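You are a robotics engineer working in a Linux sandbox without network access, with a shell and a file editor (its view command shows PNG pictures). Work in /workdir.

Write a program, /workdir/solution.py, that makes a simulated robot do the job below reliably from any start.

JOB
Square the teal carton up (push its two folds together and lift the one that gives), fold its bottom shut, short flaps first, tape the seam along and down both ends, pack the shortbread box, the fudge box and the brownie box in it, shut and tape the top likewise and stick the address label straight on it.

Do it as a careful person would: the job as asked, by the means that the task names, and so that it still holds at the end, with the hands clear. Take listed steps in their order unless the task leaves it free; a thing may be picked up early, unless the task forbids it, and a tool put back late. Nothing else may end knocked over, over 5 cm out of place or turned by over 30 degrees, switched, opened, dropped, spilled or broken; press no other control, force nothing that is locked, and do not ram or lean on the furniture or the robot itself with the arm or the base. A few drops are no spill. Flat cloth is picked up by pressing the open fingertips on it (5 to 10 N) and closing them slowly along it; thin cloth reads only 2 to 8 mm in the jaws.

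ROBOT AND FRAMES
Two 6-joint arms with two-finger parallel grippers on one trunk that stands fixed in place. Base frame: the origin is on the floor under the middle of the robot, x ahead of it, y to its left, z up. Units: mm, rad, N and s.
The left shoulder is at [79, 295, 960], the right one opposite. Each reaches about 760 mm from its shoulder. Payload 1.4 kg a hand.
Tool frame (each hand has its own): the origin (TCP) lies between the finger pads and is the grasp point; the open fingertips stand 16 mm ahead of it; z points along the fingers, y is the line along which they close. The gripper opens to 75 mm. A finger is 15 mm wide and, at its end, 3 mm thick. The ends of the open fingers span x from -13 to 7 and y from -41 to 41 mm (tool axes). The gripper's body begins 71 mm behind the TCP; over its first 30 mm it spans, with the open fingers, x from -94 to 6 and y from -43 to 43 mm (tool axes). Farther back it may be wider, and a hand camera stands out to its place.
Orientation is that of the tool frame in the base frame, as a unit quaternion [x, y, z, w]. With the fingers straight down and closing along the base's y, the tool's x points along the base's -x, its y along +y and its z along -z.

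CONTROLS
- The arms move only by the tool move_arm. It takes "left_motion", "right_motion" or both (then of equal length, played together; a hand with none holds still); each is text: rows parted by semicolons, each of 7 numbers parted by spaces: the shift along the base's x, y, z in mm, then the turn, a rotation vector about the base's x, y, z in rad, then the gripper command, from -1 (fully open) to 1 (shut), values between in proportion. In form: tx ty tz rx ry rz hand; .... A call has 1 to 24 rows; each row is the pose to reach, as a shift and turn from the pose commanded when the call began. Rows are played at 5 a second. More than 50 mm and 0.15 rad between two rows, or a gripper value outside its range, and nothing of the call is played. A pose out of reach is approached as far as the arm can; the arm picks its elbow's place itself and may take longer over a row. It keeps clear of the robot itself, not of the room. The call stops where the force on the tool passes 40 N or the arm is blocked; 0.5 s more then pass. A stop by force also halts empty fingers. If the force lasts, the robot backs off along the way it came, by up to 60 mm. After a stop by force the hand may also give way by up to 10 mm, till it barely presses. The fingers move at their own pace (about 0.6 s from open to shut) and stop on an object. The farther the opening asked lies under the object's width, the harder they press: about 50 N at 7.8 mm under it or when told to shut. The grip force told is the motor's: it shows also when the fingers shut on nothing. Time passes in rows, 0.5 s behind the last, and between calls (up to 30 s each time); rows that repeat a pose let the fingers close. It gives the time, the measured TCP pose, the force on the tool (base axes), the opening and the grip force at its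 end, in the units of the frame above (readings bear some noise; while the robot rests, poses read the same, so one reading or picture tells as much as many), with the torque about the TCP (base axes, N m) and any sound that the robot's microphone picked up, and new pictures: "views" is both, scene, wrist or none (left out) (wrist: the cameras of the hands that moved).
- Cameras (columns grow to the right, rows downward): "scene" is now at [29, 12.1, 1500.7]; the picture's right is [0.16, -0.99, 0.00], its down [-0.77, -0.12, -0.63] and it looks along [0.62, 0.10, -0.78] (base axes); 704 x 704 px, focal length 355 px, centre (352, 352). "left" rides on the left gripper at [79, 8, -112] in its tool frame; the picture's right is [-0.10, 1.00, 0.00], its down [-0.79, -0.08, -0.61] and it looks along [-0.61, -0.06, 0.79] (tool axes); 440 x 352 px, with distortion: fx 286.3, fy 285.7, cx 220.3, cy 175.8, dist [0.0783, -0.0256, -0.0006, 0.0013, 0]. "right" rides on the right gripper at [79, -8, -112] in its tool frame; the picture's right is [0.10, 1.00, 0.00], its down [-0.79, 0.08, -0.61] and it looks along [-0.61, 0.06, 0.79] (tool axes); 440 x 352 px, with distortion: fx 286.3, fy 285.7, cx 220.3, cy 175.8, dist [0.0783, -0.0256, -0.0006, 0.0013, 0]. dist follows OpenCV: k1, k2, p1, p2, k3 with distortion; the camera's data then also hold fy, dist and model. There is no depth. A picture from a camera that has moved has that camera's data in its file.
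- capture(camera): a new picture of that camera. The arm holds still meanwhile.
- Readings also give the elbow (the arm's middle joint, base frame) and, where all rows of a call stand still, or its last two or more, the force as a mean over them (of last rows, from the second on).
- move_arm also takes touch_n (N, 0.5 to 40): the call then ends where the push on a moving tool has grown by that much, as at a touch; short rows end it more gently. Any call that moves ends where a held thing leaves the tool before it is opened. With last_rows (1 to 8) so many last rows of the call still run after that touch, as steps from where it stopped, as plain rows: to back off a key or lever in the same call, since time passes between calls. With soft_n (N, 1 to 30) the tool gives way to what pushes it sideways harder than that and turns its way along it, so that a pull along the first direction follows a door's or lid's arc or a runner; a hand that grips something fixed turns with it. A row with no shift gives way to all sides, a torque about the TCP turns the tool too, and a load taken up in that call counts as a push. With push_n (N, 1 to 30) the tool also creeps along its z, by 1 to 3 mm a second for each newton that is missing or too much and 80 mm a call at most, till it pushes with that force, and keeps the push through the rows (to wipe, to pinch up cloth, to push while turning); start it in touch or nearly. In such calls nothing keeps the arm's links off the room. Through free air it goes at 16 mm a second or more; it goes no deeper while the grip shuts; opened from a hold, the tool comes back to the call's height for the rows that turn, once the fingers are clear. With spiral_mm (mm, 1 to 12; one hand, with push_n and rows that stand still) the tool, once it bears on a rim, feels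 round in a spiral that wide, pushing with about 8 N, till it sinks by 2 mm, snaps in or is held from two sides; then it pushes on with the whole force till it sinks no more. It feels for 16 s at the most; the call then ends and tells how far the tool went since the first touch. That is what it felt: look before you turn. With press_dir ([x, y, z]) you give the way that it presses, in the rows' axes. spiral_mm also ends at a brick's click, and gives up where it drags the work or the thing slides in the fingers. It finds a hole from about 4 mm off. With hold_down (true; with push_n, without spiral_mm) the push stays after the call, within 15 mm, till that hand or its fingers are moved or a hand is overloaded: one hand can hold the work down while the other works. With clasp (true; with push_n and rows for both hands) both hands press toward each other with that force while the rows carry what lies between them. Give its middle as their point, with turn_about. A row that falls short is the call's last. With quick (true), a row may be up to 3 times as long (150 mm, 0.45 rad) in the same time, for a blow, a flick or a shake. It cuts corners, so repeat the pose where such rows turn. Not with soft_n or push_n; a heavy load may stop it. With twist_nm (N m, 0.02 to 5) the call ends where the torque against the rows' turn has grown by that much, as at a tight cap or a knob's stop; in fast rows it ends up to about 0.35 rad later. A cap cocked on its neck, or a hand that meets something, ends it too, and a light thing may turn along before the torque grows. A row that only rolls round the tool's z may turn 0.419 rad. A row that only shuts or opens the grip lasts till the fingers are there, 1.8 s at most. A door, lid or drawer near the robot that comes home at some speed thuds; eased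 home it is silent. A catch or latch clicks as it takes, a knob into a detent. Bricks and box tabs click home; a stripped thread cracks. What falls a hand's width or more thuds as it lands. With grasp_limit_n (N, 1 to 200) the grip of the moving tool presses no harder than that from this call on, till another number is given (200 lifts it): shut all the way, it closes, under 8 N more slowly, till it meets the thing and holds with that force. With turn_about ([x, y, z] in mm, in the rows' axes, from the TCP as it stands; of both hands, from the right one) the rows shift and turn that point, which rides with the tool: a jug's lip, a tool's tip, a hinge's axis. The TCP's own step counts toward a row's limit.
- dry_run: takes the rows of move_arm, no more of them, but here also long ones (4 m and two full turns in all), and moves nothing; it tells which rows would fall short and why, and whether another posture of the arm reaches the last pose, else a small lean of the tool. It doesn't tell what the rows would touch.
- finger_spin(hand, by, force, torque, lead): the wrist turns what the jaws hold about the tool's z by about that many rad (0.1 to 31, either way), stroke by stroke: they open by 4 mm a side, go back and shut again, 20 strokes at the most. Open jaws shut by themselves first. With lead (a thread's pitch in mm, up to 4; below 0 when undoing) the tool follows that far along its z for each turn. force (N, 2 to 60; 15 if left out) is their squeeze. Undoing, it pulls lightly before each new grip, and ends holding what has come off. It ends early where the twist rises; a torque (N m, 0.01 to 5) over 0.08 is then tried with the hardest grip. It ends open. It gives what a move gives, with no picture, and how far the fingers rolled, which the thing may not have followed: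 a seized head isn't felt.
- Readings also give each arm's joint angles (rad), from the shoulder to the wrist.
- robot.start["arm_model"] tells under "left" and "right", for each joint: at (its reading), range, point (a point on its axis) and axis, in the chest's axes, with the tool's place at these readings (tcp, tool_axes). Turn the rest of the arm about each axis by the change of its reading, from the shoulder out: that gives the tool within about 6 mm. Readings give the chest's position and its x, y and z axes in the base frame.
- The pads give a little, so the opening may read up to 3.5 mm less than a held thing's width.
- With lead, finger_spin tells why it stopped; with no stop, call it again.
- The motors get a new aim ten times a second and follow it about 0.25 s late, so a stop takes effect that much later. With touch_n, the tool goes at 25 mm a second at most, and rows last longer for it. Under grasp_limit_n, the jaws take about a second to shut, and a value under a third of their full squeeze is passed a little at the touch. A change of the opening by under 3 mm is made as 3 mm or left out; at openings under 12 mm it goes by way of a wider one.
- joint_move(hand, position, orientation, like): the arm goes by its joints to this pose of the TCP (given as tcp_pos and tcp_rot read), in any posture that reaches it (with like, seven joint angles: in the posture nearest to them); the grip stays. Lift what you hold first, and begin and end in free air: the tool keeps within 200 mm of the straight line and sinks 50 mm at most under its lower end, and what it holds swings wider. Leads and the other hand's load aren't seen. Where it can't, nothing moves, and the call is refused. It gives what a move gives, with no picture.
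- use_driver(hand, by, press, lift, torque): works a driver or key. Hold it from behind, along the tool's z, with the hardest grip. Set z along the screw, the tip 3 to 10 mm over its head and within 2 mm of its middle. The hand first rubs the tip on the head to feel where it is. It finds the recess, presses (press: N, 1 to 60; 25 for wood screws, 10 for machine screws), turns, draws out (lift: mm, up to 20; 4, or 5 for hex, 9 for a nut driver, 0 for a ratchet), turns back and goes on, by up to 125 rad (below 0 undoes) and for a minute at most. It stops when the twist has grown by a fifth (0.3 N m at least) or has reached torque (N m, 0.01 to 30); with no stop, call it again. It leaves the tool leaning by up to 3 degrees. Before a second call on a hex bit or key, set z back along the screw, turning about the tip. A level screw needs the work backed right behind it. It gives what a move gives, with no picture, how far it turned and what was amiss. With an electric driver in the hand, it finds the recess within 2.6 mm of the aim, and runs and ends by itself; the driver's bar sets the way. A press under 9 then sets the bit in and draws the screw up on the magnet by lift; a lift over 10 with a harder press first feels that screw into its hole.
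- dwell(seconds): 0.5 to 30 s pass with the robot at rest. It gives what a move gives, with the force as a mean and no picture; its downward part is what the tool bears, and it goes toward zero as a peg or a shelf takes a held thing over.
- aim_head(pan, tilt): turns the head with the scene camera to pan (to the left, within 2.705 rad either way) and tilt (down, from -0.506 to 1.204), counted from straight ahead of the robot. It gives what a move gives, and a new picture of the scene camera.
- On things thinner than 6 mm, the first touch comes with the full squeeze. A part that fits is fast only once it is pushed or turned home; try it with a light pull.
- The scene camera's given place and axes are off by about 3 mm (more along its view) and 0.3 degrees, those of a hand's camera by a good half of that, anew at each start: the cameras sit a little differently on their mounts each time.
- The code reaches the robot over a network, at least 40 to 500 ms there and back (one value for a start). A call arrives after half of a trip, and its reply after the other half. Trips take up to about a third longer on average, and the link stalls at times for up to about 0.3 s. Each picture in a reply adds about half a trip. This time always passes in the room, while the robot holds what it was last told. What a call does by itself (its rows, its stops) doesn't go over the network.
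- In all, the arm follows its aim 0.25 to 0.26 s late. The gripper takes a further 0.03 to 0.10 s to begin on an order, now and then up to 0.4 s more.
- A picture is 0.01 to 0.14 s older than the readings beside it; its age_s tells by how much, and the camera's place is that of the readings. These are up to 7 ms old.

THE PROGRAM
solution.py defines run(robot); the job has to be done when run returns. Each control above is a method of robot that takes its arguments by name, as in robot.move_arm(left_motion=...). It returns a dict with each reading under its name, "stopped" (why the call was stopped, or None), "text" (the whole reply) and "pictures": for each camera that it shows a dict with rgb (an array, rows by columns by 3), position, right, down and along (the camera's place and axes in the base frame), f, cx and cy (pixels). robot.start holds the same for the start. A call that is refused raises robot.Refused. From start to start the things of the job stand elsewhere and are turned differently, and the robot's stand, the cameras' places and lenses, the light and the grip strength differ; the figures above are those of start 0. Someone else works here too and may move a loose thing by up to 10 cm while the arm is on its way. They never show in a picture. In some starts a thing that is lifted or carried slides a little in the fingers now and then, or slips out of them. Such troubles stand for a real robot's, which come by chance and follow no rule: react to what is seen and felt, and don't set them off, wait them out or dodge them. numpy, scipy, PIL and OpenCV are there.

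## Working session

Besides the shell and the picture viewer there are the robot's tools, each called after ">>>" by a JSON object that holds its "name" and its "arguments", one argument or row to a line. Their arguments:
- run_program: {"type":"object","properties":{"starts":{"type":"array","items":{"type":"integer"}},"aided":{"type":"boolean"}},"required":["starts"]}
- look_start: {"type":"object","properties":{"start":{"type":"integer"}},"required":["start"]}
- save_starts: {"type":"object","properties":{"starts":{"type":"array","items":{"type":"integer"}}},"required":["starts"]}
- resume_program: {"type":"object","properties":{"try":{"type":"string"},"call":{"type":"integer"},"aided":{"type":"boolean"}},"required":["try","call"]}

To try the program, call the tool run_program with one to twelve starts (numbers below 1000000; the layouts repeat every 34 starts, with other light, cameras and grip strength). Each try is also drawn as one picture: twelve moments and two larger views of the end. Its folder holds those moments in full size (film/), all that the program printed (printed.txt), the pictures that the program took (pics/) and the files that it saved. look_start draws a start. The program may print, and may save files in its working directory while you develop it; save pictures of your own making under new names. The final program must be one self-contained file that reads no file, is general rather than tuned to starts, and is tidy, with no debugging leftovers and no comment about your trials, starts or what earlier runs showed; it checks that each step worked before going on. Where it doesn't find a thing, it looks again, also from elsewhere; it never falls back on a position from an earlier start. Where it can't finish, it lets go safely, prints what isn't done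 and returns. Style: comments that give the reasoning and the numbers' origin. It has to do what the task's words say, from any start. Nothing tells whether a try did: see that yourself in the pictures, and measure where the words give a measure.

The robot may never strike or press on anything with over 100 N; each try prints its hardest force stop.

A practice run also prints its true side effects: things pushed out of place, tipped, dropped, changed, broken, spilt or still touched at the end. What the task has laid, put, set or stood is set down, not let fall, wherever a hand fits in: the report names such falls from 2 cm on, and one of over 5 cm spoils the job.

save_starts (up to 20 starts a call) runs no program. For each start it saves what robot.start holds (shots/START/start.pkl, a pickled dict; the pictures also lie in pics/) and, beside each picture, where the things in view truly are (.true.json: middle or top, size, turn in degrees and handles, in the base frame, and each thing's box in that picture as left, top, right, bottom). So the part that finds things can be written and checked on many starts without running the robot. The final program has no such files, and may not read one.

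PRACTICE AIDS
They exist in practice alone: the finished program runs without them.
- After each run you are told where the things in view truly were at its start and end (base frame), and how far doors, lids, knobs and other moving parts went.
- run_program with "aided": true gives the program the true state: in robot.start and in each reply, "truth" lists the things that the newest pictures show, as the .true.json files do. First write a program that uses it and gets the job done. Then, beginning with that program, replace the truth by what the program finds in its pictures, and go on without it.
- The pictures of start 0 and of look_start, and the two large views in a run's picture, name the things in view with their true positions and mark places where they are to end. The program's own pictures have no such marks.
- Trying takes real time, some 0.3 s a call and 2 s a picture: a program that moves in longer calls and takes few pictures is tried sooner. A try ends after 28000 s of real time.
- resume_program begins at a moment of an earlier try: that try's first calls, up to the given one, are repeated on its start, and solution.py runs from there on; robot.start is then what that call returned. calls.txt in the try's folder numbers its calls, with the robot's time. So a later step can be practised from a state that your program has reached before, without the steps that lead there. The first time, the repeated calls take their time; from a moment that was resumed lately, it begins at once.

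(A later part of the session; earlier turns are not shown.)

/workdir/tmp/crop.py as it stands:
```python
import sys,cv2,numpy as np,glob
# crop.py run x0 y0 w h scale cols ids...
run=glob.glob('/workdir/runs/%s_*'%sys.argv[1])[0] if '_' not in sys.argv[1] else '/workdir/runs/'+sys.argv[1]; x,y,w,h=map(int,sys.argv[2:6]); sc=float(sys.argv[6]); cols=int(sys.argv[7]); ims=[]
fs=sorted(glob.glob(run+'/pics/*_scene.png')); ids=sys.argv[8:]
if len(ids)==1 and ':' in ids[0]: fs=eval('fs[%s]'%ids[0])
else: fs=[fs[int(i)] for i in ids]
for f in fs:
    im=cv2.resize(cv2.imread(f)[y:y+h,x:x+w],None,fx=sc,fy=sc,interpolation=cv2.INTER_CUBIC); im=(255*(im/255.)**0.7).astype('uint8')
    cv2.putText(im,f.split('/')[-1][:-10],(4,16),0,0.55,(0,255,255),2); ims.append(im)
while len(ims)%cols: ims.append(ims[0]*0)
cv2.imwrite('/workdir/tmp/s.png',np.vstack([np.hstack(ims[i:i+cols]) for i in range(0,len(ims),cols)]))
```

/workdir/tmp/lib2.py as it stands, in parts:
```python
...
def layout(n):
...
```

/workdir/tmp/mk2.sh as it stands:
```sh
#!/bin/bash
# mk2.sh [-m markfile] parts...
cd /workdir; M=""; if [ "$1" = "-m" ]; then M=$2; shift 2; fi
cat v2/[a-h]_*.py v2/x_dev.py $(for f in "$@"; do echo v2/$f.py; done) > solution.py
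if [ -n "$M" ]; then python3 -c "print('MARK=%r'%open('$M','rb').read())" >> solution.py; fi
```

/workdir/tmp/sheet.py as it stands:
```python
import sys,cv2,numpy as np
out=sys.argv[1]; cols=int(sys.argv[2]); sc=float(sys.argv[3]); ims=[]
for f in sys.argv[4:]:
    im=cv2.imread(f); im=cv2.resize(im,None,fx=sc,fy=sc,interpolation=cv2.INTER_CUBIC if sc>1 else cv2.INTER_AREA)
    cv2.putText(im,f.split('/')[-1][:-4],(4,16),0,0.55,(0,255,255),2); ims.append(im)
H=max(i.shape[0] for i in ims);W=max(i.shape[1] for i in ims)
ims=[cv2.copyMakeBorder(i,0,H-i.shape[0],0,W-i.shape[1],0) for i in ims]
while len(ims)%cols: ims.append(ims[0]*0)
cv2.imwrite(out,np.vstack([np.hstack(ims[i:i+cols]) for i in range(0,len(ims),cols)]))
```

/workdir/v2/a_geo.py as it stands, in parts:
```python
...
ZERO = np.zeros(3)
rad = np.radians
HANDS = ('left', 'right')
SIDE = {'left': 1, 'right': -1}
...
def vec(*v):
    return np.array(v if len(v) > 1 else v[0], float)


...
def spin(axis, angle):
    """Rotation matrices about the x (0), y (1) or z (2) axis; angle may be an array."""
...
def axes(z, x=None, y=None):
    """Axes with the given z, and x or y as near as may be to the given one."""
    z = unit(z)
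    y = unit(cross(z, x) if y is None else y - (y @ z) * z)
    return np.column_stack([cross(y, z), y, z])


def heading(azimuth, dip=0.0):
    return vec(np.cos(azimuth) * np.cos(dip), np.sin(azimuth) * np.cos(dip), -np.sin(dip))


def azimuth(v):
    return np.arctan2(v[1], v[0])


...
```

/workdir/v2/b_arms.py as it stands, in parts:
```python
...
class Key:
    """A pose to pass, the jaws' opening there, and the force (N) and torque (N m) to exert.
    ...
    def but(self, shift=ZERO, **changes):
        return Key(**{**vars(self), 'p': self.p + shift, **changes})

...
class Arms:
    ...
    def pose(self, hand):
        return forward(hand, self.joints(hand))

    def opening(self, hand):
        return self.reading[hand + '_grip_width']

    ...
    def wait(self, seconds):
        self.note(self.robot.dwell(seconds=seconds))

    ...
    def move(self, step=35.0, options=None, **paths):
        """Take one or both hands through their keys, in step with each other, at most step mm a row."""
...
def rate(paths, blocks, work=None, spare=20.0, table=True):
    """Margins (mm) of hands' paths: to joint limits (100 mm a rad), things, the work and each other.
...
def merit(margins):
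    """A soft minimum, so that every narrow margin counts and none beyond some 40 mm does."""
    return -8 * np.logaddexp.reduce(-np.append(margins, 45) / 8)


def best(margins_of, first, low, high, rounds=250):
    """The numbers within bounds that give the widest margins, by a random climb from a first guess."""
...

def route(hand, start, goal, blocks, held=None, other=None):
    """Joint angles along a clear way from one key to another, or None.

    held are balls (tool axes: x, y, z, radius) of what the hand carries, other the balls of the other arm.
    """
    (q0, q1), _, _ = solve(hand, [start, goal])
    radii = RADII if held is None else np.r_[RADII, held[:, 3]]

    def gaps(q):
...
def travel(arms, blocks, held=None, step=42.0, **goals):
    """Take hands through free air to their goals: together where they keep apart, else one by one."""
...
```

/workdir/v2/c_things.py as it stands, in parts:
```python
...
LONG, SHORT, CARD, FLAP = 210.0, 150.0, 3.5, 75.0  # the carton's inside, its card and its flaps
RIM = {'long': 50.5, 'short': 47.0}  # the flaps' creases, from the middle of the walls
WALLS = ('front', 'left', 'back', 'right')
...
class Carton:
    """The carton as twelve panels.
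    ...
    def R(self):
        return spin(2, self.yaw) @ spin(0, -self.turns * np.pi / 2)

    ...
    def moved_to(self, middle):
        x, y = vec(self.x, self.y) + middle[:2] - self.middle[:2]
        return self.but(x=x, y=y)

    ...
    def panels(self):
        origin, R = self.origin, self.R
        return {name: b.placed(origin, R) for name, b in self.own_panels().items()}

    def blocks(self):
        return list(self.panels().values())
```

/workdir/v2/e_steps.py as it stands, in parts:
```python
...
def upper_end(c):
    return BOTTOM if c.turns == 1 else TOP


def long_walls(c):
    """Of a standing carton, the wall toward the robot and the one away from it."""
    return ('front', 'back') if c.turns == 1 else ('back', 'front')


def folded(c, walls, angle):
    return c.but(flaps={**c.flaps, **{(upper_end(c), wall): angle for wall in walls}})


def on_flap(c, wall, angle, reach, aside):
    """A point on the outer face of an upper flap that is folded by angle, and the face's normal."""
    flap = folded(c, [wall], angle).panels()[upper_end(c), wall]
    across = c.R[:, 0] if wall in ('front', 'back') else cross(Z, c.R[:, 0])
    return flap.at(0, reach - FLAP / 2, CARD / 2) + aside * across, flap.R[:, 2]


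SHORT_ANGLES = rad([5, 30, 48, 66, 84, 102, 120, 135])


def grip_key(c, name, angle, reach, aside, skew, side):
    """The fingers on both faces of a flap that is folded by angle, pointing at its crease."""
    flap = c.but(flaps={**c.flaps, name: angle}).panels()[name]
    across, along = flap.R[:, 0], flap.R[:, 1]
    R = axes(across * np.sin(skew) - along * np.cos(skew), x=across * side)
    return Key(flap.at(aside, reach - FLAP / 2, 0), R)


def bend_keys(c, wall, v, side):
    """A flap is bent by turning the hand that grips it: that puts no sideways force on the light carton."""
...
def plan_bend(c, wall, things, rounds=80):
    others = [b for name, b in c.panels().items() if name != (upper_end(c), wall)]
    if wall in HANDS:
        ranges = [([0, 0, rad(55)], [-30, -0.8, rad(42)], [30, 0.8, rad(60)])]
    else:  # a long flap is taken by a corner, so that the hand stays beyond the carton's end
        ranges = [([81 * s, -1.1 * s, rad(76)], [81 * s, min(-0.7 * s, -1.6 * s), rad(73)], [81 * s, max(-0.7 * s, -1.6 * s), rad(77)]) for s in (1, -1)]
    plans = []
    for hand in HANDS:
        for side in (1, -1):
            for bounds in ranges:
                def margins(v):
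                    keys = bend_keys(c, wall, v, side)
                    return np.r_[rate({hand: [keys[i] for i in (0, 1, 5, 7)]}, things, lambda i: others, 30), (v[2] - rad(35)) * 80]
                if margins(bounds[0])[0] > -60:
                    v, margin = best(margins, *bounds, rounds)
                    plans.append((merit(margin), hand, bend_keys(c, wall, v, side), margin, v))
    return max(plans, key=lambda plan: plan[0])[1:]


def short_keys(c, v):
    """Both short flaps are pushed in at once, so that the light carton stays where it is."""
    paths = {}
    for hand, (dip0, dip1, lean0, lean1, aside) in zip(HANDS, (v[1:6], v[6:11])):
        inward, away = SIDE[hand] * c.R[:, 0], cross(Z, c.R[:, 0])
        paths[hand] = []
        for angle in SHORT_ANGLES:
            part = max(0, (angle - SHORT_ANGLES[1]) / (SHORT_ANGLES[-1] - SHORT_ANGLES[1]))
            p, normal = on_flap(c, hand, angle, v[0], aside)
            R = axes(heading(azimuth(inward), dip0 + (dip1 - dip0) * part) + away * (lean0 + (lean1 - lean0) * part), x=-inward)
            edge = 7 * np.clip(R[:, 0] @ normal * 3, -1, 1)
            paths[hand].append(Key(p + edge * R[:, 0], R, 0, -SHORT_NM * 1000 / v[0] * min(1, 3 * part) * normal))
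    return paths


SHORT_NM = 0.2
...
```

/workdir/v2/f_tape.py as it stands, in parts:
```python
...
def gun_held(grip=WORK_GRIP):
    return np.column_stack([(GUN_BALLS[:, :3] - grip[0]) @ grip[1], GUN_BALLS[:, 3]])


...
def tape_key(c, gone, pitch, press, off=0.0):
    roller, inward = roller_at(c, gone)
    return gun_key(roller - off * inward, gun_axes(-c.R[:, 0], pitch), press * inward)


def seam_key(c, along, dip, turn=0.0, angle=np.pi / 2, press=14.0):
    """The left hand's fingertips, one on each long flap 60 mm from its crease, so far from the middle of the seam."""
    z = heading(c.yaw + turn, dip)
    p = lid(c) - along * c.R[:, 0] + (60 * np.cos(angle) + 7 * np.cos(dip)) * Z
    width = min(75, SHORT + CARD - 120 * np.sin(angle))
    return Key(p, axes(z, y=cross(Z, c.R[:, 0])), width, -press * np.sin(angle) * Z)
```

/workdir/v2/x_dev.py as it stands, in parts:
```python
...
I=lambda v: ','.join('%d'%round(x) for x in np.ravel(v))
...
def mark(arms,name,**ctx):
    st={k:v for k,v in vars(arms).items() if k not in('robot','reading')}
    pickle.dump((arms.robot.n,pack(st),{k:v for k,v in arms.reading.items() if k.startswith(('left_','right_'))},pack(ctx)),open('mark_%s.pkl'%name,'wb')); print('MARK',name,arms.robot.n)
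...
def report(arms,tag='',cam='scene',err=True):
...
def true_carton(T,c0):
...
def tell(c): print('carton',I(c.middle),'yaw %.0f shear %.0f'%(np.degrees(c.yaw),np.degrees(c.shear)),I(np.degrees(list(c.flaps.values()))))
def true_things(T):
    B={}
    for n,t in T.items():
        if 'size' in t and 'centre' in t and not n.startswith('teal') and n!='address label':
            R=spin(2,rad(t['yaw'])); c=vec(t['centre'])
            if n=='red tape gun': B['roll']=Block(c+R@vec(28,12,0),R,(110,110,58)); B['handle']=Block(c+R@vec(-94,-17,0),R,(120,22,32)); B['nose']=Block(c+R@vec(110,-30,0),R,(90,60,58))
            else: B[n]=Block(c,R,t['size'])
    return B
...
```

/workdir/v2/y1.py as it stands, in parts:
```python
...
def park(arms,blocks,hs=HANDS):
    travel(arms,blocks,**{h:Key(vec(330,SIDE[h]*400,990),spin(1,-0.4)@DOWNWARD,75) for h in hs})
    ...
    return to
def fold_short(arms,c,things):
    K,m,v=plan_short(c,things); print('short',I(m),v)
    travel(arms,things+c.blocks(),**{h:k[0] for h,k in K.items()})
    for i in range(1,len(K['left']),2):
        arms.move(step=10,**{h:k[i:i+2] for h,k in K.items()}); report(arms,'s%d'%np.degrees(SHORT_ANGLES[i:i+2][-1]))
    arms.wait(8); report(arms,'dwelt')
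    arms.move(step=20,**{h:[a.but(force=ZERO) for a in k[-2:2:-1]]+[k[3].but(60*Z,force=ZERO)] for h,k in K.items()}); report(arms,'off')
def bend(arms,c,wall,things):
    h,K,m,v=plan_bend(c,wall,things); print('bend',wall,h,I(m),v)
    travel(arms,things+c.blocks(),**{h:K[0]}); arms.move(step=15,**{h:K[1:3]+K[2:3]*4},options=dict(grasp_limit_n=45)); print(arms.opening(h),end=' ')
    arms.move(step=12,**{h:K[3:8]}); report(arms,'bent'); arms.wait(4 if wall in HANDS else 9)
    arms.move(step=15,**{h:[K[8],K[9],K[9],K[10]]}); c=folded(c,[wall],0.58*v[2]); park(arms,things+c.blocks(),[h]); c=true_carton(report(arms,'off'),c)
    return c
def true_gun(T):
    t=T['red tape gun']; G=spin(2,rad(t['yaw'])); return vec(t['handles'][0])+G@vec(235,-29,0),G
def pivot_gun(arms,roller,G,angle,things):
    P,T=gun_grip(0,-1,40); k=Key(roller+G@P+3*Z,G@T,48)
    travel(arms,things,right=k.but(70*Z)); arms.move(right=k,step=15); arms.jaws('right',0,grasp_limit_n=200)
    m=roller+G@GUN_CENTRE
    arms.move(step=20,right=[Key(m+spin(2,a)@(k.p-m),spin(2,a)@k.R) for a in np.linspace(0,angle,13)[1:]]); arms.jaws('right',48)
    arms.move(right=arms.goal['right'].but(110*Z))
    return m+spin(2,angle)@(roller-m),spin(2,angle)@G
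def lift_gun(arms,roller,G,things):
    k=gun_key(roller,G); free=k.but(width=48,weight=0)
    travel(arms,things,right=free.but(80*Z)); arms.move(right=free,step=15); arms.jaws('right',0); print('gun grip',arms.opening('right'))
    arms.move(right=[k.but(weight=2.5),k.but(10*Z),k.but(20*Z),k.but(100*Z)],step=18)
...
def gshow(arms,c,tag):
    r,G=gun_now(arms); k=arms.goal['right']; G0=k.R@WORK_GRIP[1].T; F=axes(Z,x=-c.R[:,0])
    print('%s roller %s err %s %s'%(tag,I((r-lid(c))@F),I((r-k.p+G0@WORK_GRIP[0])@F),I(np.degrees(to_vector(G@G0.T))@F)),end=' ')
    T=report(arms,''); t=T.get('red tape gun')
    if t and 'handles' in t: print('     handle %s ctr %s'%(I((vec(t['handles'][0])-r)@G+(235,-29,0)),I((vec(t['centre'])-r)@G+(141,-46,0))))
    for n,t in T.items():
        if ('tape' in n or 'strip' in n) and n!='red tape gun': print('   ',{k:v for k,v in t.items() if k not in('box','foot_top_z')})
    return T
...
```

```bash
cd /workdir; cat >> v2/e_steps.py <<'E'


def drag_keys(c, to, wall, v, side):
    """A standing carton is drawn to another place by one of its upper flaps."""
    name = upper_end(c), wall
    stages = [c.but(yaw=c.yaw + (to.yaw - c.yaw) * part).moved_to(c.middle + (to.middle - c.middle) * part) for part in np.linspace(0, 1, 5)]
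    keys = [grip_key(now, name, c.flaps[name], 40, *v, side) for now in stages]
    first, last = keys[0].but(width=40), keys[-1].but(width=30)
    return [first.but(-65 * first.R[:, 2]), first, keys[0]] + [k.but(5 * Z) for k in keys] + [keys[-1], last, last.but(-65 * last.R[:, 2])], stages


def plan_drag(c, to, things, rounds=40):
    plans = []
    for hand in HANDS:
        for wall in WALLS:
            for side in (1, -1):
                def margins(v):
                    keys, stages = drag_keys(c, to, wall, v, side)
                    others = [[b for name, b in now.panels().items() if name != (upper_end(c), wall)] for now in stages[::4]]
                    return rate({hand: [keys[i] for i in (0, 1, -2, -1)]}, things, lambda i: others[i // 2], 30)
                if abs(c.flaps[upper_end(c), wall]) < rad(50) and margins([0, 0])[0] > -50:
                    v, margin = best(margins, [0, 0], [-25, -0.7], [25, 0.7], rounds)
                    plans.append((merit(margin), hand, drag_keys(c, to, wall, v, side)[0], margin, v))
    return max(plans, key=lambda plan: plan[0])[1:]
E
cat >> v2/y1.py <<'E'
def drag(arms,c,to,things):
    h,K,m,v=plan_drag(c,to,things); print('drag',h,I(m),v)
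    travel(arms,things+c.blocks(),**{h:K[0]}); arms.move(step=15,**{h:K[1:3]+K[2:3]*4},options=dict(grasp_limit_n=45)); print(arms.opening(h),end=' ')
    arms.move(step=12,**{h:K[3:9]}); arms.move(step=15,**{h:[K[9],K[9],K[10]]}); park(arms,things+to.blocks(),[h]); c=true_carton(report(arms,'off'),to); tell(c)
    return c
E
cat > v2/r4.py <<'E'
def main(arms,ctx):
    things=ctx['things']; c=ctx['c']
    c=drag(arms,c,c.but(yaw=rad(-60)).moved_to(vec(455,-70)),things)
    for w in HANDS: c=bend(arms,c,w,things)
    fold_short(arms,c,things); c=folded(c,HANDS,rad(88)); park(arms,things+c.blocks()); c=true_carton(report(arms,'short'),c); tell(c)
    for w in long_walls(c): c=bend(arms,c,w,things)
    T=report(arms,'long'); c=true_carton(T,c); tell(c)
    mark(arms,'long',c=c,things=things)
    B=true_things(T); things=[b for n,b in B.items() if n not in('roll','handle','nose')]
    roller,G=pivot_gun(arms,*true_gun(T),rad(60),things+c.blocks()); park(arms,things+c.blocks(),['right']); T=report(arms,'pivoted')
    K=[seam_key(c,60,rad(50),0,rad(a)) for a in (40,52,64,76,90)]
    travel(arms,things+c.blocks(),left=K[0].but(40*Z,force=ZERO)); arms.move(left=K[0].but(force=ZERO),step=10); report(arms,'on')
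    arms.move(left=K[:3],step=8); report(arms,'64'); arms.move(left=K[3:],step=8); c=true_carton(report(arms,'90'),c); tell(c)
    lift_gun(arms,*true_gun(T),things+c.blocks()); gshow(arms,c,'lifted')
    travel(arms,things+c.blocks(),held={'right':gun_held()},right=tape_key(c,-175,rad(80),0,40)); gshow(arms,c,'ready'); arms.wait(10); gshow(arms,c,'ready'); arms.robot.capture(camera='left')
    mark(arms,'gun',c=c,things=things)
E
tmp/mk2.sh -m runs/043_start24/mark_stood.pkl y1 r4; python3 tmp/fake2.py 24
```

```text
drag right 56,104,234,63,125 [0. 0.]
3.2 . off carton 455,-70,866 yaw -60 shear 88 -32,0,0,0,0,0,0,0Traceback (most recent call last):
  File "/workdir/tmp/fake2.py", line 27, in <module>
    import time; t=time.time(); G['run'](f); print('\nsim %.0f s, cpu %.0f s'%(f.t,time.time()-t))
                                ~~~~~~~~^^^
  File "../solution.py", line 1020, in run
    try: main(arms,ctx)
         ~~~~^^^^^^^^^^
  File "../solution.py", line 1138, in main
    for w in HANDS: c=bend(arms,c,w,things)
                      ~~~~^^^^^^^^^^^^^^^^^
  File "../solution.py", line 1093, in bend
    h,K,m,v=plan_bend(c,wall,things); print('bend',wall,h,I(m),v)
            ~~~~~~~~~^^^^^^^^^^^^^^^
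  File "../solution.py", line 825, in plan_bend
    return max(plans, key=lambda plan: plan[0])[1:]
           ~~~^^^^^^^^^^^^^^^^^^^^^^^^^^^^^^^^^
ValueError: max() iterable argument is empty
```

```bash
cd /workdir; python3 - <<'E'
s=open('v2/b_arms.py').read()
s=s.replace('''def route(hand''','''def best_of(margins_of, choices, rounds=80, tried=3):
    """The best of several ways, each given as (way, first guess, low, high); the most promising are refined."""
    choices = sorted(choices, key=lambda choice: -merit(margins_of(choice[0], vec(choice[1]))))
    found = []
    for way, *bounds in choices[:tried]:
        found.append((way, *best(lambda v: margins_of(way, v), *bounds, rounds)))
        if merit(found[-1][2]) > 25:
            break
    return max(found, key=lambda plan: merit(plan[2]))


def route(hand''')
open('v2/b_arms.py','w').write(s)
s=open('v2/e_steps.py').read()
a=s.index('        ranges = [([0, 0, rad(55)]'); b=s.index('def short_keys')
s=s[:a]+'''        ranges = [([-30 * skew, skew, rad(48)], [-30, -0.9, rad(42)], [30, 0.9, rad(60)]) for skew in (-0.6, 0, 0.6)]
    else:  # a long flap is taken by a corner, so that the hand stays beyond the carton's end
        ranges = [([81 * s, -skew * s, rad(76)], [81 * s, min(-0.7 * s, -1.6 * s), rad(73)], [81 * s, max(-0.7 * s, -1.6 * s), rad(77)])
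                  for s in (1, -1) for skew in (0.9, 1.4)]

    def margins(way, v):
        keys = bend_keys(c, wall, v, way[1])
        return np.r_[rate({way[0]: [keys[i] for i in (0, 1, 5, 7)]}, things, lambda i: others, 30), (v[2] - rad(25)) * 80]
    (hand, side), v, margin = best_of(margins, [((h, s), *r) for h in HANDS for s in (1, -1) for r in ranges], rounds)
    return hand, bend_keys(c, wall, v, side), margin, v


'''+s[b:]
a=s.index('def plan_drag')
s=s[:a]+'''def plan_drag(c, to, things, rounds=40):
    def margins(way, v):
        hand, wall, side = way
        keys, stages = drag_keys(c, to, wall, v, side)
        others = [[b for name, b in now.panels().items() if name != (upper_end(c), wall)] for now in stages[::4]]
        return rate({hand: [keys[i] for i in (0, 1, -2, -1)]}, things, lambda i: others[i // 2], 30)
    ways = [(h, w, s) for h in HANDS for w in WALLS for s in (1, -1) if abs(c.flaps[upper_end(c), w]) < rad(50)]
    (hand, wall, side), v, margin = best_of(margins, [(way, [0, 0], [-25, -0.7], [25, 0.7]) for way in ways], rounds)
    return hand, drag_keys(c, to, wall, v, side)[0], margin, v
'''
open('v2/e_steps.py','w').write(s)
E
tmp/mk2.sh -m runs/043_start24/mark_stood.pkl y1 r4; python3 tmp/fake2.py 24
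```

```text
drag right 56,104,234,63,125 [0. 0.]
3.2 . off carton 455,-70,866 yaw -60 shear 88 -32,0,0,0,0,0,0,0
bend left right 47,102,226,34,112,34 [25.89 -0.48  0.86]
3.2 . bent . off bend right right 53,102,228,36,112,31 [-30.     0.5    0.83]
3.2 . bent . off short 73,99,159,48,74,21,106,159,41,91,21,20 [35.44  0.7   1.12 -0.03  0.06 -4.48  1.23  1.12  0.56  0.1  -3.7 ]
. s48 . s84 . s119 . s135 . dwelt . off . short carton 455,-70,866 yaw -60 shear 88 -32,88,0,88,0,0,0,0
bend front left 44,46,167,23,72,67 [-81.     1.19   1.27]
3.2 . bent . off bend back left 19,65,165,21,58,67 [81.   -1.26  1.27]
3.2 . bent . off . long carton 455,-70,866 yaw -60 shear 88 42,88,42,88,0,0,0,0
MARK long 113
. pivoted . on . 64 . 90 carton 455,-70,866 yaw -60 shear 88 42,88,42,88,0,0,0,0
TROUBLE a pose is out of the right arm's reach [1023, 1151, 1112, 510, 313, 293]

sim 157 s, cpu 5 s
```

>>> {"name": "resume_program", "arguments": {
  "try": "043_start24",
  "call": 53,
  "aided": true
}}

```text
start 24: the program ran to its end; ended at 338 s after 87 calls; force stops 0; side effects: oc carton back is still touched; oc carton back bottom is still touched; oc gun is still touched; picture: runs/054_start24/film.png
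truly, at the start (base frame, mm): teal carton middle [475.0, -55.0, 742.0], turned -90.0 degrees; shortbread box middle [335.0, 226.0, 759.0], turned 105.0 degrees; teal carton inside top [430.0, -55.0, 818.0], turned -90.0 degrees; fudge box middle [483.0, 241.0, 756.0], turned 157.0 degrees; brownie box middle [641.0, -105.0, 758.0], turned -86.0 degrees; address label middle [593.0, 195.0, 815.0], turned -90.0 degrees; teal carton back bottom flap middle [386.0, -205.0, 751.0], turned to 0.0 degrees (shut 90.0, open 0.0); teal carton front bottom flap middle [386.0, -55.0, 742.0], turned to 0.0 degrees (shut 90.0, open 0.0); teal carton left bottom flap middle [390.0, -25.0, 748.0], turned to 0.0 degrees (shut 90.0, open 0.0); teal carton back wall middle [475.0, -205.0, 751.0], turned to 178.0 degrees (shut 90.0, open 0.0); swirl lollipop middle [448.0, 408.0, 779.0], turned -90.0 degrees; peppermint stick middle [401.0, 408.0, 772.0], turned 0.0 degrees; teal carton left wall middle [475.0, -25.0, 748.0], turned to 2.0 degrees (shut 90.0, open 0.0); teal carton back top flap middle [564.0, -205.0, 751.0], turned to 0.0 degrees (shut 90.0, open 0.0); green-dotted tree biscuit middle [555.0, 386.0, 783.0], turned 0.0 degrees; label feeder middle [631.0, 195.0, 777.0], turned -90.0 degrees
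truly, at the end (base frame, mm): red tape gun middle [499.0, -289.0, 1003.0], turned 126.0 degrees; teal carton back bottom flap middle [431.0, -66.0, 894.0], turned to 1.5 degrees (shut 90.0, open 0.0); teal carton back wall middle [355.0, -111.0, 896.0], turned to 87.3 degrees (shut 90.0, open 0.0); teal carton right bottom flap middle [374.0, -4.0, 817.0], turned to 47.6 degrees (shut 90.0, open 0.0); teal carton right wall middle [298.0, -17.0, 819.0], turned to 92.7 degrees (shut 90.0, open 0.0); teal carton back top flap middle [279.0, -157.0, 897.0], turned to -0.1 degrees (shut 90.0, open 0.0); teal carton right top flap middle [225.0, -61.0, 820.0], turned to 1.3 degrees (shut 90.0, open 0.0); teal carton front bottom flap middle [426.0, -60.0, 742.0], turned to 0.7 degrees (shut 90.0, open 0.0); teal carton front top flap middle [274.0, -152.0, 744.0], turned to 1.2 degrees (shut 90.0, open 0.0)
truly, parts that move: teal carton back bottom flap turns from 90 (shut) to 0 (open) degrees: 0 at the start, -31.9 to 3.2 on the way, 1.5 at the end; teal carton front bottom flap turns from 90 (shut) to 0 (open) degrees: 0 at the start, -2.3 to 0.9 on the way, 0.7 at the end; teal carton left bottom flap turns from 90 (shut) to 0 (open) degrees: 0 at the start, -0.5 to 47.5 on the way, 24.5 at the end; teal carton back wall turns from 90 (shut) to 0 (open) degrees: 178 at the start, 87.3 to 178 on the way, 87.3 at the end; teal carton left wall turns from 90 (shut) to 0 (open) degrees: 2 at the start, 2 to 92.7 on the way, 92.7 at the end; teal carton back top flap turns from 90 (shut) to 0 (open) degrees: 0 at the start, -5.2 to 0.7 on the way, -0.1 at the end; teal carton right bottom flap turns from 90 (shut) to 0 (open) degrees: -0.1 at the start, -0.4 to 83 on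 the way, 47.6 at the end; teal carton right wall turns from 90 (shut) to 0 (open) degrees: 88.4 at the start, 79.3 to 92.7 on the way, 92.7 at the end
R e1,-2,1 f0.1,0.1,-0.6 # bbf=-30 lbf=25 lw=86 | 522,-44,866 y120 t90
short 70,99,159,43,74,20,107,159,41,89,23,20 [35.    0.7   1.12 -0.1   0.02 -3.76  1.2   1.12  0.62  0.1   5.  ]
s48 L e-4,5,-6 f1.6,-2.9,-2.6 R e3,-7,2 f-1.2,3.1,-2.6 # bbf=-30 lbf=36 lw=85 rbf=41 | 522,-44,866 y119 t90
s84 L e-6,13,0 f2.0,-4.2,-8.5 R e15,-21,12 f-1.4,4.8,-8.8 # bbf=-30 btf=-3 lbf=45 lw=85 rbf=69 | 525,-42,866 y119 t90
s119 L e-1,11,16 f1.0,-1.6,-11.6 R e27,-32,16 f-1.9,3.5,-9.2 # bbf=-30 btf=-5 lbf=29 lw=85 rbf=82 | 528,-41,866 y119 t90
s135 L e2,7,23 f0.6,-0.4,-13.0 R e26,-28,22 f-1.2,2.2,-9.5 # bbf=-30 btf=-5 lbf=26 lw=85 rbf=82 | 528,-41,866 y119 t90
dwelt L e2,7,23 f0.6,-0.4,-13.0 R e26,-28,22 f-1.2,2.2,-9.5 # bbf=-30 btf=-5 lbf=26 lw=85 rbf=83 | 528,-41,866 y119 t90
off L e-1,3,-2 f0.1,-0.3,-0.3 R e2,-4,-5 f-0.4,0.5,0.5 # bbf=-30 lbf=25 lw=92 rbf=48 | 506,-26,866 y119 t90
short L e2,1,0 f-0.3,-0.1,0.3 R e0,-3,-1 f-0.3,0.6,0.9 # bbf=-30 lbf=25 lw=92 | 506,-26,866 y119 t90
carton 440,-66,866 yaw -61 shear 93 -30,88,0,25,0,0,0,0
bend front left 36,26,165,20,72,67 [-81.     1.25   1.27]
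2.8 bent L e3,4,-16 f-1.4,-0.6,-3.8 R e-1,-3,-2 f-0.4,0.6,1.4 # bbf=-13 fbf=-1 lbf=25 lw=80 | 337,-138,749 y115 t3
off L e3,0,1 f0.0,0.0,-0.8 R e-1,-3,-2 f-0.4,0.6,1.2 # lw=80
bend back left 21,59,168,7,60,67 [81.   -1.13  1.27]
0.0 bent L e-1,16,-34 f0.0,-1.5,-2.7 R e-2,-3,-2 f-0.4,0.6,1.5 # bbf=-13 lbf=24 lw=84
off L e-1,0,-4 f-0.7,-0.1,2.4 R e-2,-3,-3 f-0.5,0.6,1.9 # lw=84
long L e-1,0,-4 f-0.7,-0.1,2.4 R e-2,-3,-3 f-0.5,0.6,1.9 # lw=84
carton 375,-116,866 yaw -92 shear 85 42,88,42,25,0,0,0,0
MARK long 113
pivoted L e0,0,-3 f-0.6,-0.1,1.6 R e0,0,-1 f-0.2,0.0,0.4 # lw=84
on L e0,0,-1 f0.3,-0.4,-0.6 R e0,0,-1 f-0.3,0.0,0.7 # bbf=-13 lbf=24 lw=84
64 L e-21,32,-47 f0.4,-0.7,-3.4 R e0,0,-2 f-0.4,0.1,1.0 # bbf=-5 lbf=24 lw=84
90 L e-8,15,-26 f-0.5,0.4,-7.9 R e0,0,-2 f-0.4,0.1,1.0 # bbf=1 lbf=24 lw=92 | 350,-106,743 y121 t1
carton 345,-113,866 yaw -49 shear 92 2,88,1,24,0,1,1,0
gun grip 21.8
lifted roller -340,-59,-47 err -1,0,2 -1,-1,0  L e-8,15,-26 f-0.5,0.6,-7.7 R e0,0,-1 f0.1,0.6,4.5 # lbf=24 lw=92 | 350,-106,742 y121 t1
     handle 0,-5,-1 ctr 0,-5,-3
ready roller -161,-3,-46 err -1,-3,2 0,0,0  L e-7,14,-25 f-0.6,0.6,-7.9 R e2,2,3 f-0.9,-1.0,4.7 # lbf=24 lw=92 | 350,-106,742 y121 t1
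     handle -1,5,4 ctr -1,3,3
ready roller -162,-3,-46 err -1,-3,2 0,0,0  L e-7,15,-25 f-0.6,0.6,-7.8 R e2,2,2 f-0.9,-1.1,4.6 # lbf=24 lw=92 | 350,-106,742 y121 t1
     handle 0,5,4 ctr 0,3,3
MARK gun 139
```

```bash
cd /workdir; head -8 runs/054_start24/printed.txt | cut -c1-200; python3 tmp/crop.py 054 290 230 280 230 1.5 3 5:11
```

```text
drag right 56,104,234,63,125 [0. 0.]
2.6 off L e-2,1,2 f1.0,-0.0,-1.8 R e-2,-1,-1 f0.4,0.1,-0.3 # bbf=-30 lw=85 | 522,-45,866 y119 t90
carton 452,-78,866 yaw -60 shear 86 -30,0,0,0,0,0,0,0
bend left right 49,102,228,35,112,32 [18.   -0.5   0.83]
2.6 bent L e-3,0,2 f1.1,-0.0,-1.8 R e-1,1,1 f-0.6,-0.6,-1.8 # bbf=-30 lw=85 rbf=47 | 524,-49,866 y120 t90
off L e-3,1,2 f1.1,-0.1,-1.8 R e1,-4,-3 f-0.7,0.6,1.7 # bbf=-30 lw=85 | 524,-50,866 y120 t90
bend right right 47,101,229,36,113,31 [-30.     0.46   0.82]
2.6 bent L e-3,1,2 f1.1,-0.1,-1.8 R e-1,-1,1 f0.3,-0.4,-2.0 # bbf=-30 lbf=47 lw=86 rbf=25 | 522,-45,866 y119 t90
```

View /workdir/tmp/s.png

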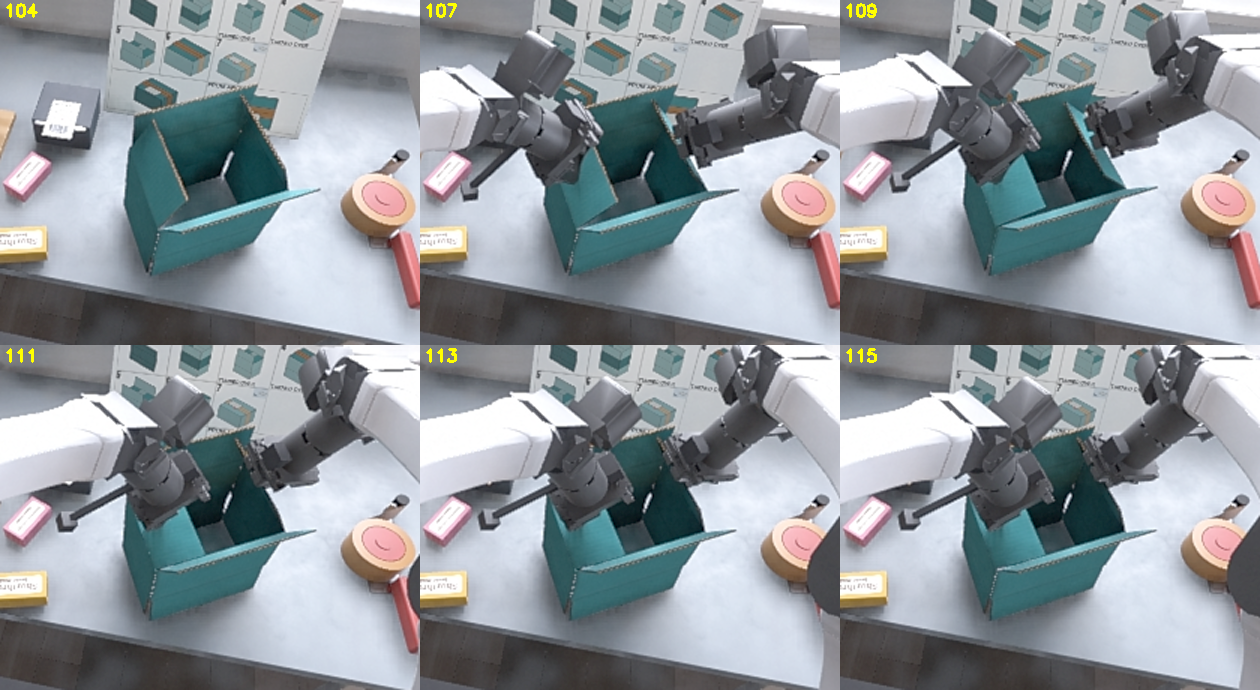

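```bash
cd /workdir; python3 - <<'E'
s=open('v2/e_steps.py').read()
a=s.index('def short_keys'); b=s.index('def drag_keys')
s=s[:a]+'''SHORT_NM = 0.25
LEVER = 52.0
OVERBENT = rad(142)  # a flap springs back to 0.6 of the angle at which it was held


def short_key(c, hand, angle, push, v):
    """A fingertip on the short flap on the hand's own side."""
    turn0, turn1, dip0, dip1, roll, aside = v[:6] if hand == 'left' else v[6:]
    inward, part = SIDE[hand] * c.R[:, 0], np.clip((angle - rad(30)) / (OVERBENT - rad(30)), 0, 1)
    p, normal = on_flap(c, hand, angle, LEVER, aside)
    z = heading(azimuth(inward) + SIDE[hand] * (turn0 + (turn1 - turn0) * part), dip0 + (dip1 - dip0) * part)
    R = axes(z, x=-inward) @ spin(2, SIDE[hand] * roll)
    return Key(p + R @ (np.clip(normal @ R * 3, -1, 1) * (7, 3, 0)), R, 0, -push * normal)


def short_angle(c, hand, tip):
    """How far a short flap is folded if this fingertip lies on it."""
    inward = SIDE[hand] * c.R[:, 0]
    offset = tip - c.middle + (LONG + CARD) / 2 * inward - RIM['short'] * Z
    return np.arctan2(offset @ inward, offset[2]) + 6 / LEVER


def plan_short(c, things, rounds=300):
    """Both short flaps are pushed in at once, so that the light carton stays where it is."""
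    fixed = [b for name, b in c.panels().items() if name in HANDS or name in ((upper_end(c), 'front'), (upper_end(c), 'back'))]

    def margins(_, v):
        keys = {h: [short_key(c, h, a, SHORT_NM * 1000 / LEVER, v) for a in (rad(30), rad(70), rad(105), OVERBENT)] for h in HANDS}
        return rate(keys, things, lambda i: fixed, 15)
    low, high = [-0.5, -0.5, rad(35), rad(62), -0.5, -48] * 2, [1.2, 1.5, rad(70), rad(88), 1.7, 10] * 2
    firsts = [[0.3, 0.3, rad(48), rad(68), roll, -25 * roll] * 2 for roll in (0, 0.7, 1.4)]
    return best_of(margins, [(None, first, low, high) for first in firsts], rounds)[1:]


'''+s[b:]
s=s.replace("SHORT_ANGLES = rad([5, 30, 48, 66, 84, 102, 120, 135])\n","")
open('v2/e_steps.py','w').write(s)
s=open('v2/y1.py').read()
a=s.index('def fold_short'); b=s.index('def bend(')
s=s[:a]+'''def fold_short(arms,c,things):
    v,m=plan_short(c,things); print('short',I(m),v)
    travel(arms,things+c.blocks(),**{h:short_key(c,h,0,0,v) for h in HANDS})
    push={h:SHORT_NM*1000/LEVER for h in HANDS}; aim={h:rad(42) for h in HANDS}
    arms.move(step=10,**{h:[short_key(c,h,rad(24),0,v),short_key(c,h,aim[h],0.8*push[h],v)] for h in HANDS})
    for i in range(16):
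        now={h:short_angle(c,h,arms.pose(h)[0]) for h in HANDS}; mean=sum(now.values())/2
        print(I(np.degrees(list(now.values()))),'%.1f %.1f'%tuple(push.values()),end=' '); report(arms,'')
        if min(now.values())>OVERBENT-rad(6): break
        if mean<rad(60): now={h:mean for h in HANDS}
        for h in HANDS:
            push[h]=np.clip(push[h]+4*(aim[h]-now[h])*(i>0),2,9); aim[h]=min(now[h]+rad(16),OVERBENT)
        arms.move(step=10,**{h:short_key(c,h,aim[h],push[h],v) for h in HANDS})
    arms.wait(8); report(arms,'dwelt')
    arms.move(step=20,**{h:[short_key(c,h,rad(a),0,v) for a in (125,100,70)]+[short_key(c,h,rad(70),0,v).but(70*Z)] for h in HANDS}); report(arms,'off')
'''+s[b:]
open('v2/y1.py','w').write(s)
E
cat > tmp/t.py <<'E'
exec(open('/workdir/tmp/lib2.py').read())
C,B=layout(24); things=list(B.values())
for turns in (1,3):
  for yaw in (-80,-60):
    for x,y in((455,-70),(390,-30)):
        c=Carton(0,0,rad(yaw),turns,rad(90)).moved_to(vec(x,y)); t=time.time()
        v,m=plan_short(c,things); print(turns,yaw,x,y,I(m),v,'%.0f'%(time.time()-t))
E
python3 tmp/t.py
```

```text
1 -80 455 -70 45,100,162,23,89,58,106,162,23,96,20 [ 0.42 -0.27  0.61  1.08  0.21  4.69  0.39  0.24  0.67  1.09 -0.22  3.3 ] 5
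1 -80 390 -30 67,90,162,23,89,70,105,162,23,95,19 [ 0.42 -0.23  0.61  1.08  0.21  5.    0.36  0.3   0.67  1.08 -0.22  4.06] 5
1 -60 455 -70 23,99,159,16,78,48,107,162,22,97,35 [-0.44 -0.5   0.7   1.08  1.53 10.    0.67  0.63  0.67  1.11 -0.5  10.  ] 5
1 -60 390 -30 70,87,162,23,81,38,103,162,21,99,16 [ 0.12 -0.12  0.61  1.08  0.1  -7.68  0.54  0.24  0.64  1.09 -0.3   7.78] 5
3 -80 455 -70 73,100,89,23,85,59,99,89,23,95,19 [ 0.42 -0.23  0.61  1.08  0.21  5.    0.36  0.3   0.67  1.08 -0.22  4.06] 5
3 -80 390 -30 52,65,89,23,87,70,102,89,23,94,19 [ 0.42 -0.23  0.61  1.08  0.21  5.    0.36  0.3   0.67  1.08 -0.22  4.06] 5
3 -60 455 -70 26,99,86,15,74,46,105,89,22,90,31 [-0.34 -0.5   0.62  1.08  1.51 10.    1.12  0.26  1.    1.08 -0.24 10.  ] 5
3 -60 390 -30 50,55,89,23,77,41,103,89,22,99,15 [ 0.12 -0.12  0.61  1.08  0.1  -7.68  0.62  0.3   0.62  1.08 -0.3  10.  ] 5
```

```bash
cd /workdir; sed -i "s/^    fold_short(arms,c,things); c=folded/    mark(arms,'bent',c=c,things=things); fold_short(arms,c,things); c=folded/; s/^    for w in long_walls(c): c=bend/    if min(c.flaps[upper_end(c),h] for h in HANDS)<1.3: raise Trouble('short')\n    for w in long_walls(c): c=bend/" v2/r4.py; tmp/mk2.sh -m runs/043_start24/mark_stood.pkl y1 r4; python3 tmp/fake2.py 24 | tail -4
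```

```text
. pivoted . on . 64 . 90 carton 455,-70,866 yaw -60 shear 88 42,88,42,88,0,0,0,0
TROUBLE a pose is out of the right arm's reach [1025, 1162, 1122, 510, 313, 293]

sim 159 s, cpu 8 s
```

>>> {"name": "resume_program", "arguments": {
  "try": "043_start24",
  "call": 53,
  "aided": true
}}

```text
start 24: the program ran to its end; ended at 330 s after 91 calls; force stops 0; side effects: oc carton back bottom is still touched; oc carton front bottom is still touched; picture: runs/055_start24/film.png
truly, at the start (base frame, mm): teal carton middle [475.0, -55.0, 742.0], turned -90.0 degrees; shortbread box middle [335.0, 226.0, 759.0], turned 105.0 degrees; teal carton inside top [430.0, -55.0, 818.0], turned -90.0 degrees; fudge box middle [483.0, 241.0, 756.0], turned 157.0 degrees; brownie box middle [641.0, -105.0, 758.0], turned -86.0 degrees; address label middle [593.0, 195.0, 815.0], turned -90.0 degrees; teal carton back bottom flap middle [386.0, -205.0, 751.0], turned to 0.0 degrees (shut 90.0, open 0.0); teal carton front bottom flap middle [386.0, -55.0, 742.0], turned to 0.0 degrees (shut 90.0, open 0.0); teal carton left bottom flap middle [390.0, -25.0, 748.0], turned to 0.0 degrees (shut 90.0, open 0.0); teal carton back wall middle [475.0, -205.0, 751.0], turned to 178.0 degrees (shut 90.0, open 0.0); swirl lollipop middle [448.0, 408.0, 779.0], turned -90.0 degrees; peppermint stick middle [401.0, 408.0, 772.0], turned 0.0 degrees; teal carton left wall middle [475.0, -25.0, 748.0], turned to 2.0 degrees (shut 90.0, open 0.0); teal carton back top flap middle [564.0, -205.0, 751.0], turned to 0.0 degrees (shut 90.0, open 0.0); green-dotted tree biscuit middle [555.0, 386.0, 783.0], turned 0.0 degrees; label feeder middle [631.0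, 195.0, 777.0], turned -90.0 degrees
truly, at the end (base frame, mm): shortbread box middle [335.0, 226.0, 759.0], turned 105.0 degrees; fudge box middle [483.0, 241.0, 756.0], turned 157.0 degrees; brownie box middle [643.0, -105.0, 758.0], turned -89.0 degrees; address label middle [593.0, 195.0, 815.0], turned -90.0 degrees; red tape gun middle [518.0, -455.0, 769.0], turned 62.0 degrees; label feeder middle [631.0, 195.0, 777.0], turned -90.0 degrees; carton leaflet middle [789.0, -80.0, 873.0], turned -90.0 degrees; red-dotted tree biscuit middle [555.0, 342.0, 779.0], turned 0.0 degrees; swirl lollipop middle [448.0, 408.0, 779.0], turned -90.0 degrees
truly, parts that move: teal carton back bottom flap turns from 90 (shut) to 0 (open) degrees: 0 at the start, -31.9 to 90.2 on the way, 82.1 at the end; teal carton front bottom flap turns from 90 (shut) to 0 (open) degrees: 0 at the start, -2 to 90.4 on the way, 84.2 at the end; teal carton left bottom flap turns from 90 (shut) to 0 (open) degrees: 0 at the start, -0.4 to 153.5 on the way, 92.7 at the end; teal carton back wall turns from 90 (shut) to 0 (open) degrees: 178 at the start, 91.6 to 178 on the way, 92.6 at the end; teal carton left wall turns from 90 (shut) to 0 (open) degrees: 2 at the start, 2 to 88.4 on the way, 87.4 at the end; teal carton back top flap turns from 90 (shut) to 0 (open) degrees: 0 at the start, -0.4 to 1.4 on the way, 0.4 at the end; teal carton right bottom flap turns from 90 (shut) to 0 (open) degrees: -0.1 at the start, -0.4 to 150.2 on the way, 90.7 at the end; teal carton right wall turns from 90 (shut) to 0 (open) degrees: 88.4 at the start, 85 to 88.4 on the way, 87.4 at the end
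5 rbf=82 | 522,-42,866 y119 t90
92,62 4.2 6.3  L e4,10,13 f1.5,-3.4,-9.6 R e9,-16,5 f-1.3,5.1,-7.4 # bbf=-30 ftf=3 lbf=61 lw=86 rbf=84 | 523,-40,866 y119 t90
92,66 5.1 7.2  L e4,9,15 f1.7,-3.4,-11.4 R e9,-15,5 f-1.1,5.2,-9.7 # bbf=-30 fbf=-1 ftf=3 lbf=66 lw=86 rbf=84 | 523,-40,866 y119 t90
94,71 6.2 8.0  L e4,10,14 f1.4,-3.0,-12.1 R e8,-15,6 f-1.0,4.7,-10.0 # bbf=-30 fbf=-1 ftf=3 lbf=72 lw=86 rbf=85 | 523,-40,866 y119 t90
131,99 7.2 8.8  L e-4,16,-12 f-0.9,0.0,-5.6 R e-5,-6,-11 f-0.0,0.6,-4.8 # bbf=-30 lbf=107 lw=87 rbf=126 | 519,-40,866 y118 t90
157,135 5.7 7.9  L e-4,13,-4 f-1.2,2.1,-4.2 R e-7,-16,-17 f1.6,-1.2,-2.7 # bbf=-30 lbf=144 lw=87 rbf=150 | 519,-40,866 y118 t90
156,147 4.7 6.5  L e-4,10,-5 f-1.0,1.7,-3.1 R e-6,-12,-3 f2.9,-2.7,-3.7 # bbf=-30 lbf=153 lw=88 rbf=150 | 520,-40,866 y119 t90
dwelt L e-3,10,-4 f-1.0,1.6,-3.3 R e-6,-11,-3 f2.9,-2.7,-4.0 # bbf=-30 lbf=153 lw=88 rbf=150 | 520,-40,866 y119 t90
off L e0,2,-3 f-0.4,0.3,0.5 R e0,-1,0 f-0.3,0.2,-0.2 # bbf=-30 lbf=92 lw=87 rbf=90 | 520,-40,866 y119 t90
short L e-1,-1,-1 f-0.1,0.1,0.5 R e0,-2,0 f-0.0,0.2,-0.2 # bbf=-30 lbf=92 lw=87 | 520,-40,866 y119 t90
carton 451,-75,866 yaw -61 shear 88 -30,88,0,93,0,0,0,0
bend front left 46,49,167,24,73,67 [-81.     1.18   1.27]
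2.8 bent L e1,2,-3 f-0.5,-0.6,-5.7 R e-1,-2,-1 f-0.2,0.3,0.6 # bbf=73 lbf=92 lw=88 rbf=90 | 518,-41,866 y119 t90
off L e1,0,2 f0.3,0.2,-1.3 R e-1,-1,-1 f-0.2,0.3,0.7 # bbf=42 lbf=92 lw=87 | 519,-41,866 y120 t90
bend back left 19,64,164,19,58,67 [81.   -1.27  1.27]
2.6 bent L e0,1,-4 f-0.0,0.2,-5.8 R e-1,-2,-1 f-0.3,0.4,1.0 # bbf=42 fbf=74 ftf=1 lbf=92 lw=87 rbf=90
off L e-3,0,-1 f-0.4,-0.2,1.3 R e-1,-2,-1 f-0.3,0.4,0.9 # bbf=42 lbf=92 lw=87 | 519,-45,866 y119 t90
long L e-3,0,-1 f-0.4,-0.2,1.3 R e-1,-2,-1 f-0.3,0.4,0.9 # bbf=42 lbf=92 lw=87 | 519,-45,866 y119 t90
carton 450,-79,866 yaw -61 shear 87 42,88,42,93,0,0,0,0
MARK long 124
pivoted L e-3,2,1 f0.2,-0.3,-0.3 R e0,-1,-1 f-0.6,0.2,1.1 # bbf=42 lbf=92 lw=87 | 519,-45,866 y119 t90
on L e-1,-2,1 f-0.0,0.5,0.3 R e-1,-1,-1 f-0.6,0.2,1.4 # bbf=42 fbf=43 lbf=92 lw=87 rbf=90 | 519,-45,866 y119 t90
64 L e-16,10,-23 f0.3,0.7,-8.3 R e-1,-1,-2 f-0.7,0.2,1.7 # bbf=79 fbf=83 lbf=92 lw=87 rbf=90
90 L e-17,9,-6 f2.9,-2.6,-15.0 R e-1,-1,-2 f-0.7,0.2,1.7 # bbf=90 fbf=90 lbf=92 lw=87 rbf=90
carton 449,-78,866 yaw -60 shear 87 90,91,90,93,1,0,0,0
gun grip 21.8
TROUBLE stopped in row 8 (right hand): the held thing left the tool; the commanded pose is now the measured one [1025, 1162, 1123, 316, 344]
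```

```bash
cd /workdir; sed -n '9,20p' runs/055_start24/printed.txt | cut -c1-200; grep -n "short " runs/055_start24/printed.txt | head -2; python3 tmp/sheet.py tmp/s.png 2 0.9 runs/055_start24/film/{10,11}*.png
```

```text
off L e-3,1,2 f1.1,-0.1,-1.8 R e1,-2,1 f0.0,0.2,-0.5 # bbf=-30 lbf=24 lw=85 | 522,-45,866 y119 t90
MARK bent 77
short 31,99,162,19,81,41,107,163,23,99,31 [ -0.    -0.5    0.64   1.23   1.46   5.46   0.61   0.39   0.68   1.18  -0.5  -16.14]
50,47 4.8 4.8  L e-2,1,-6 f1.3,-2.4,-2.0 R e0,-4,-6 f-1.8,2.8,-1.5 # bbf=-30 lbf=42 lw=85 rbf=42 | 520,-43,866 y119 t90
72,56 4.8 4.8  L e-1,5,-7 f0.7,-2.4,-3.5 R e7,-15,0 f-1.7,5.1,-5.5 # bbf=-30 fbf=-1 lbf=52 lw=85 rbf=65 | 521,-42,866 y119 t90
89,59 4.3 5.4  L e1,9,0 f1.5,-3.1,-6.6 R e8,-17,4 f-1.2,5.6,-7.5 # bbf=-30 fbf=-2 lbf=54 lw=85 rbf=82 | 522,-42,866 y119 t90
92,62 4.2 6.3  L e4,10,13 f1.5,-3.4,-9.6 R e9,-16,5 f-1.3,5.1,-7.4 # bbf=-30 ftf=3 lbf=61 lw=86 rbf=84 | 523,-40,866 y119 t90
92,66 5.1 7.2  L e4,9,15 f1.7,-3.4,-11.4 R e9,-15,5 f-1.1,5.2,-9.7 # bbf=-30 fbf=-1 ftf=3 lbf=66 lw=86 rbf=84 | 523,-40,866 y119 t90
94,71 6.2 8.0  L e4,10,14 f1.4,-3.0,-12.1 R e8,-15,6 f-1.0,4.7,-10.0 # bbf=-30 fbf=-1 ftf=3 lbf=72 lw=86 rbf=85 | 523,-40,866 y119 t90
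131,99 7.2 8.8  L e-4,16,-12 f-0.9,0.0,-5.6 R e-5,-6,-11 f-0.0,0.6,-4.8 # bbf=-30 lbf=107 lw=87 rbf=126 | 519,-40,866 y118 t90
157,135 5.7 7.9  L e-4,13,-4 f-1.2,2.1,-4.2 R e-7,-16,-17 f1.6,-1.2,-2.7 # bbf=-30 lbf=144 lw=87 rbf=150 | 519,-40,866 y118 t90
156,147 4.7 6.5  L e-4,10,-5 f-1.0,1.7,-3.1 R e-6,-12,-3 f2.9,-2.7,-3.7 # bbf=-30 lbf=153 lw=88 rbf=150 | 520,-40,866 y119 t90
11:short 31,99,162,19,81,41,107,163,23,99,31 [ -0.    -0.5    0.64   1.23   1.46   5.46   0.61   0.39   0.68   1.18  -0.5  -16.14]
23:short L e-1,-1,-1 f-0.1,0.1,0.5 R e0,-2,0 f-0.0,0.2,-0.2 # bbf=-30 lbf=92 lw=87 | 520,-40,866 y119 t90
```

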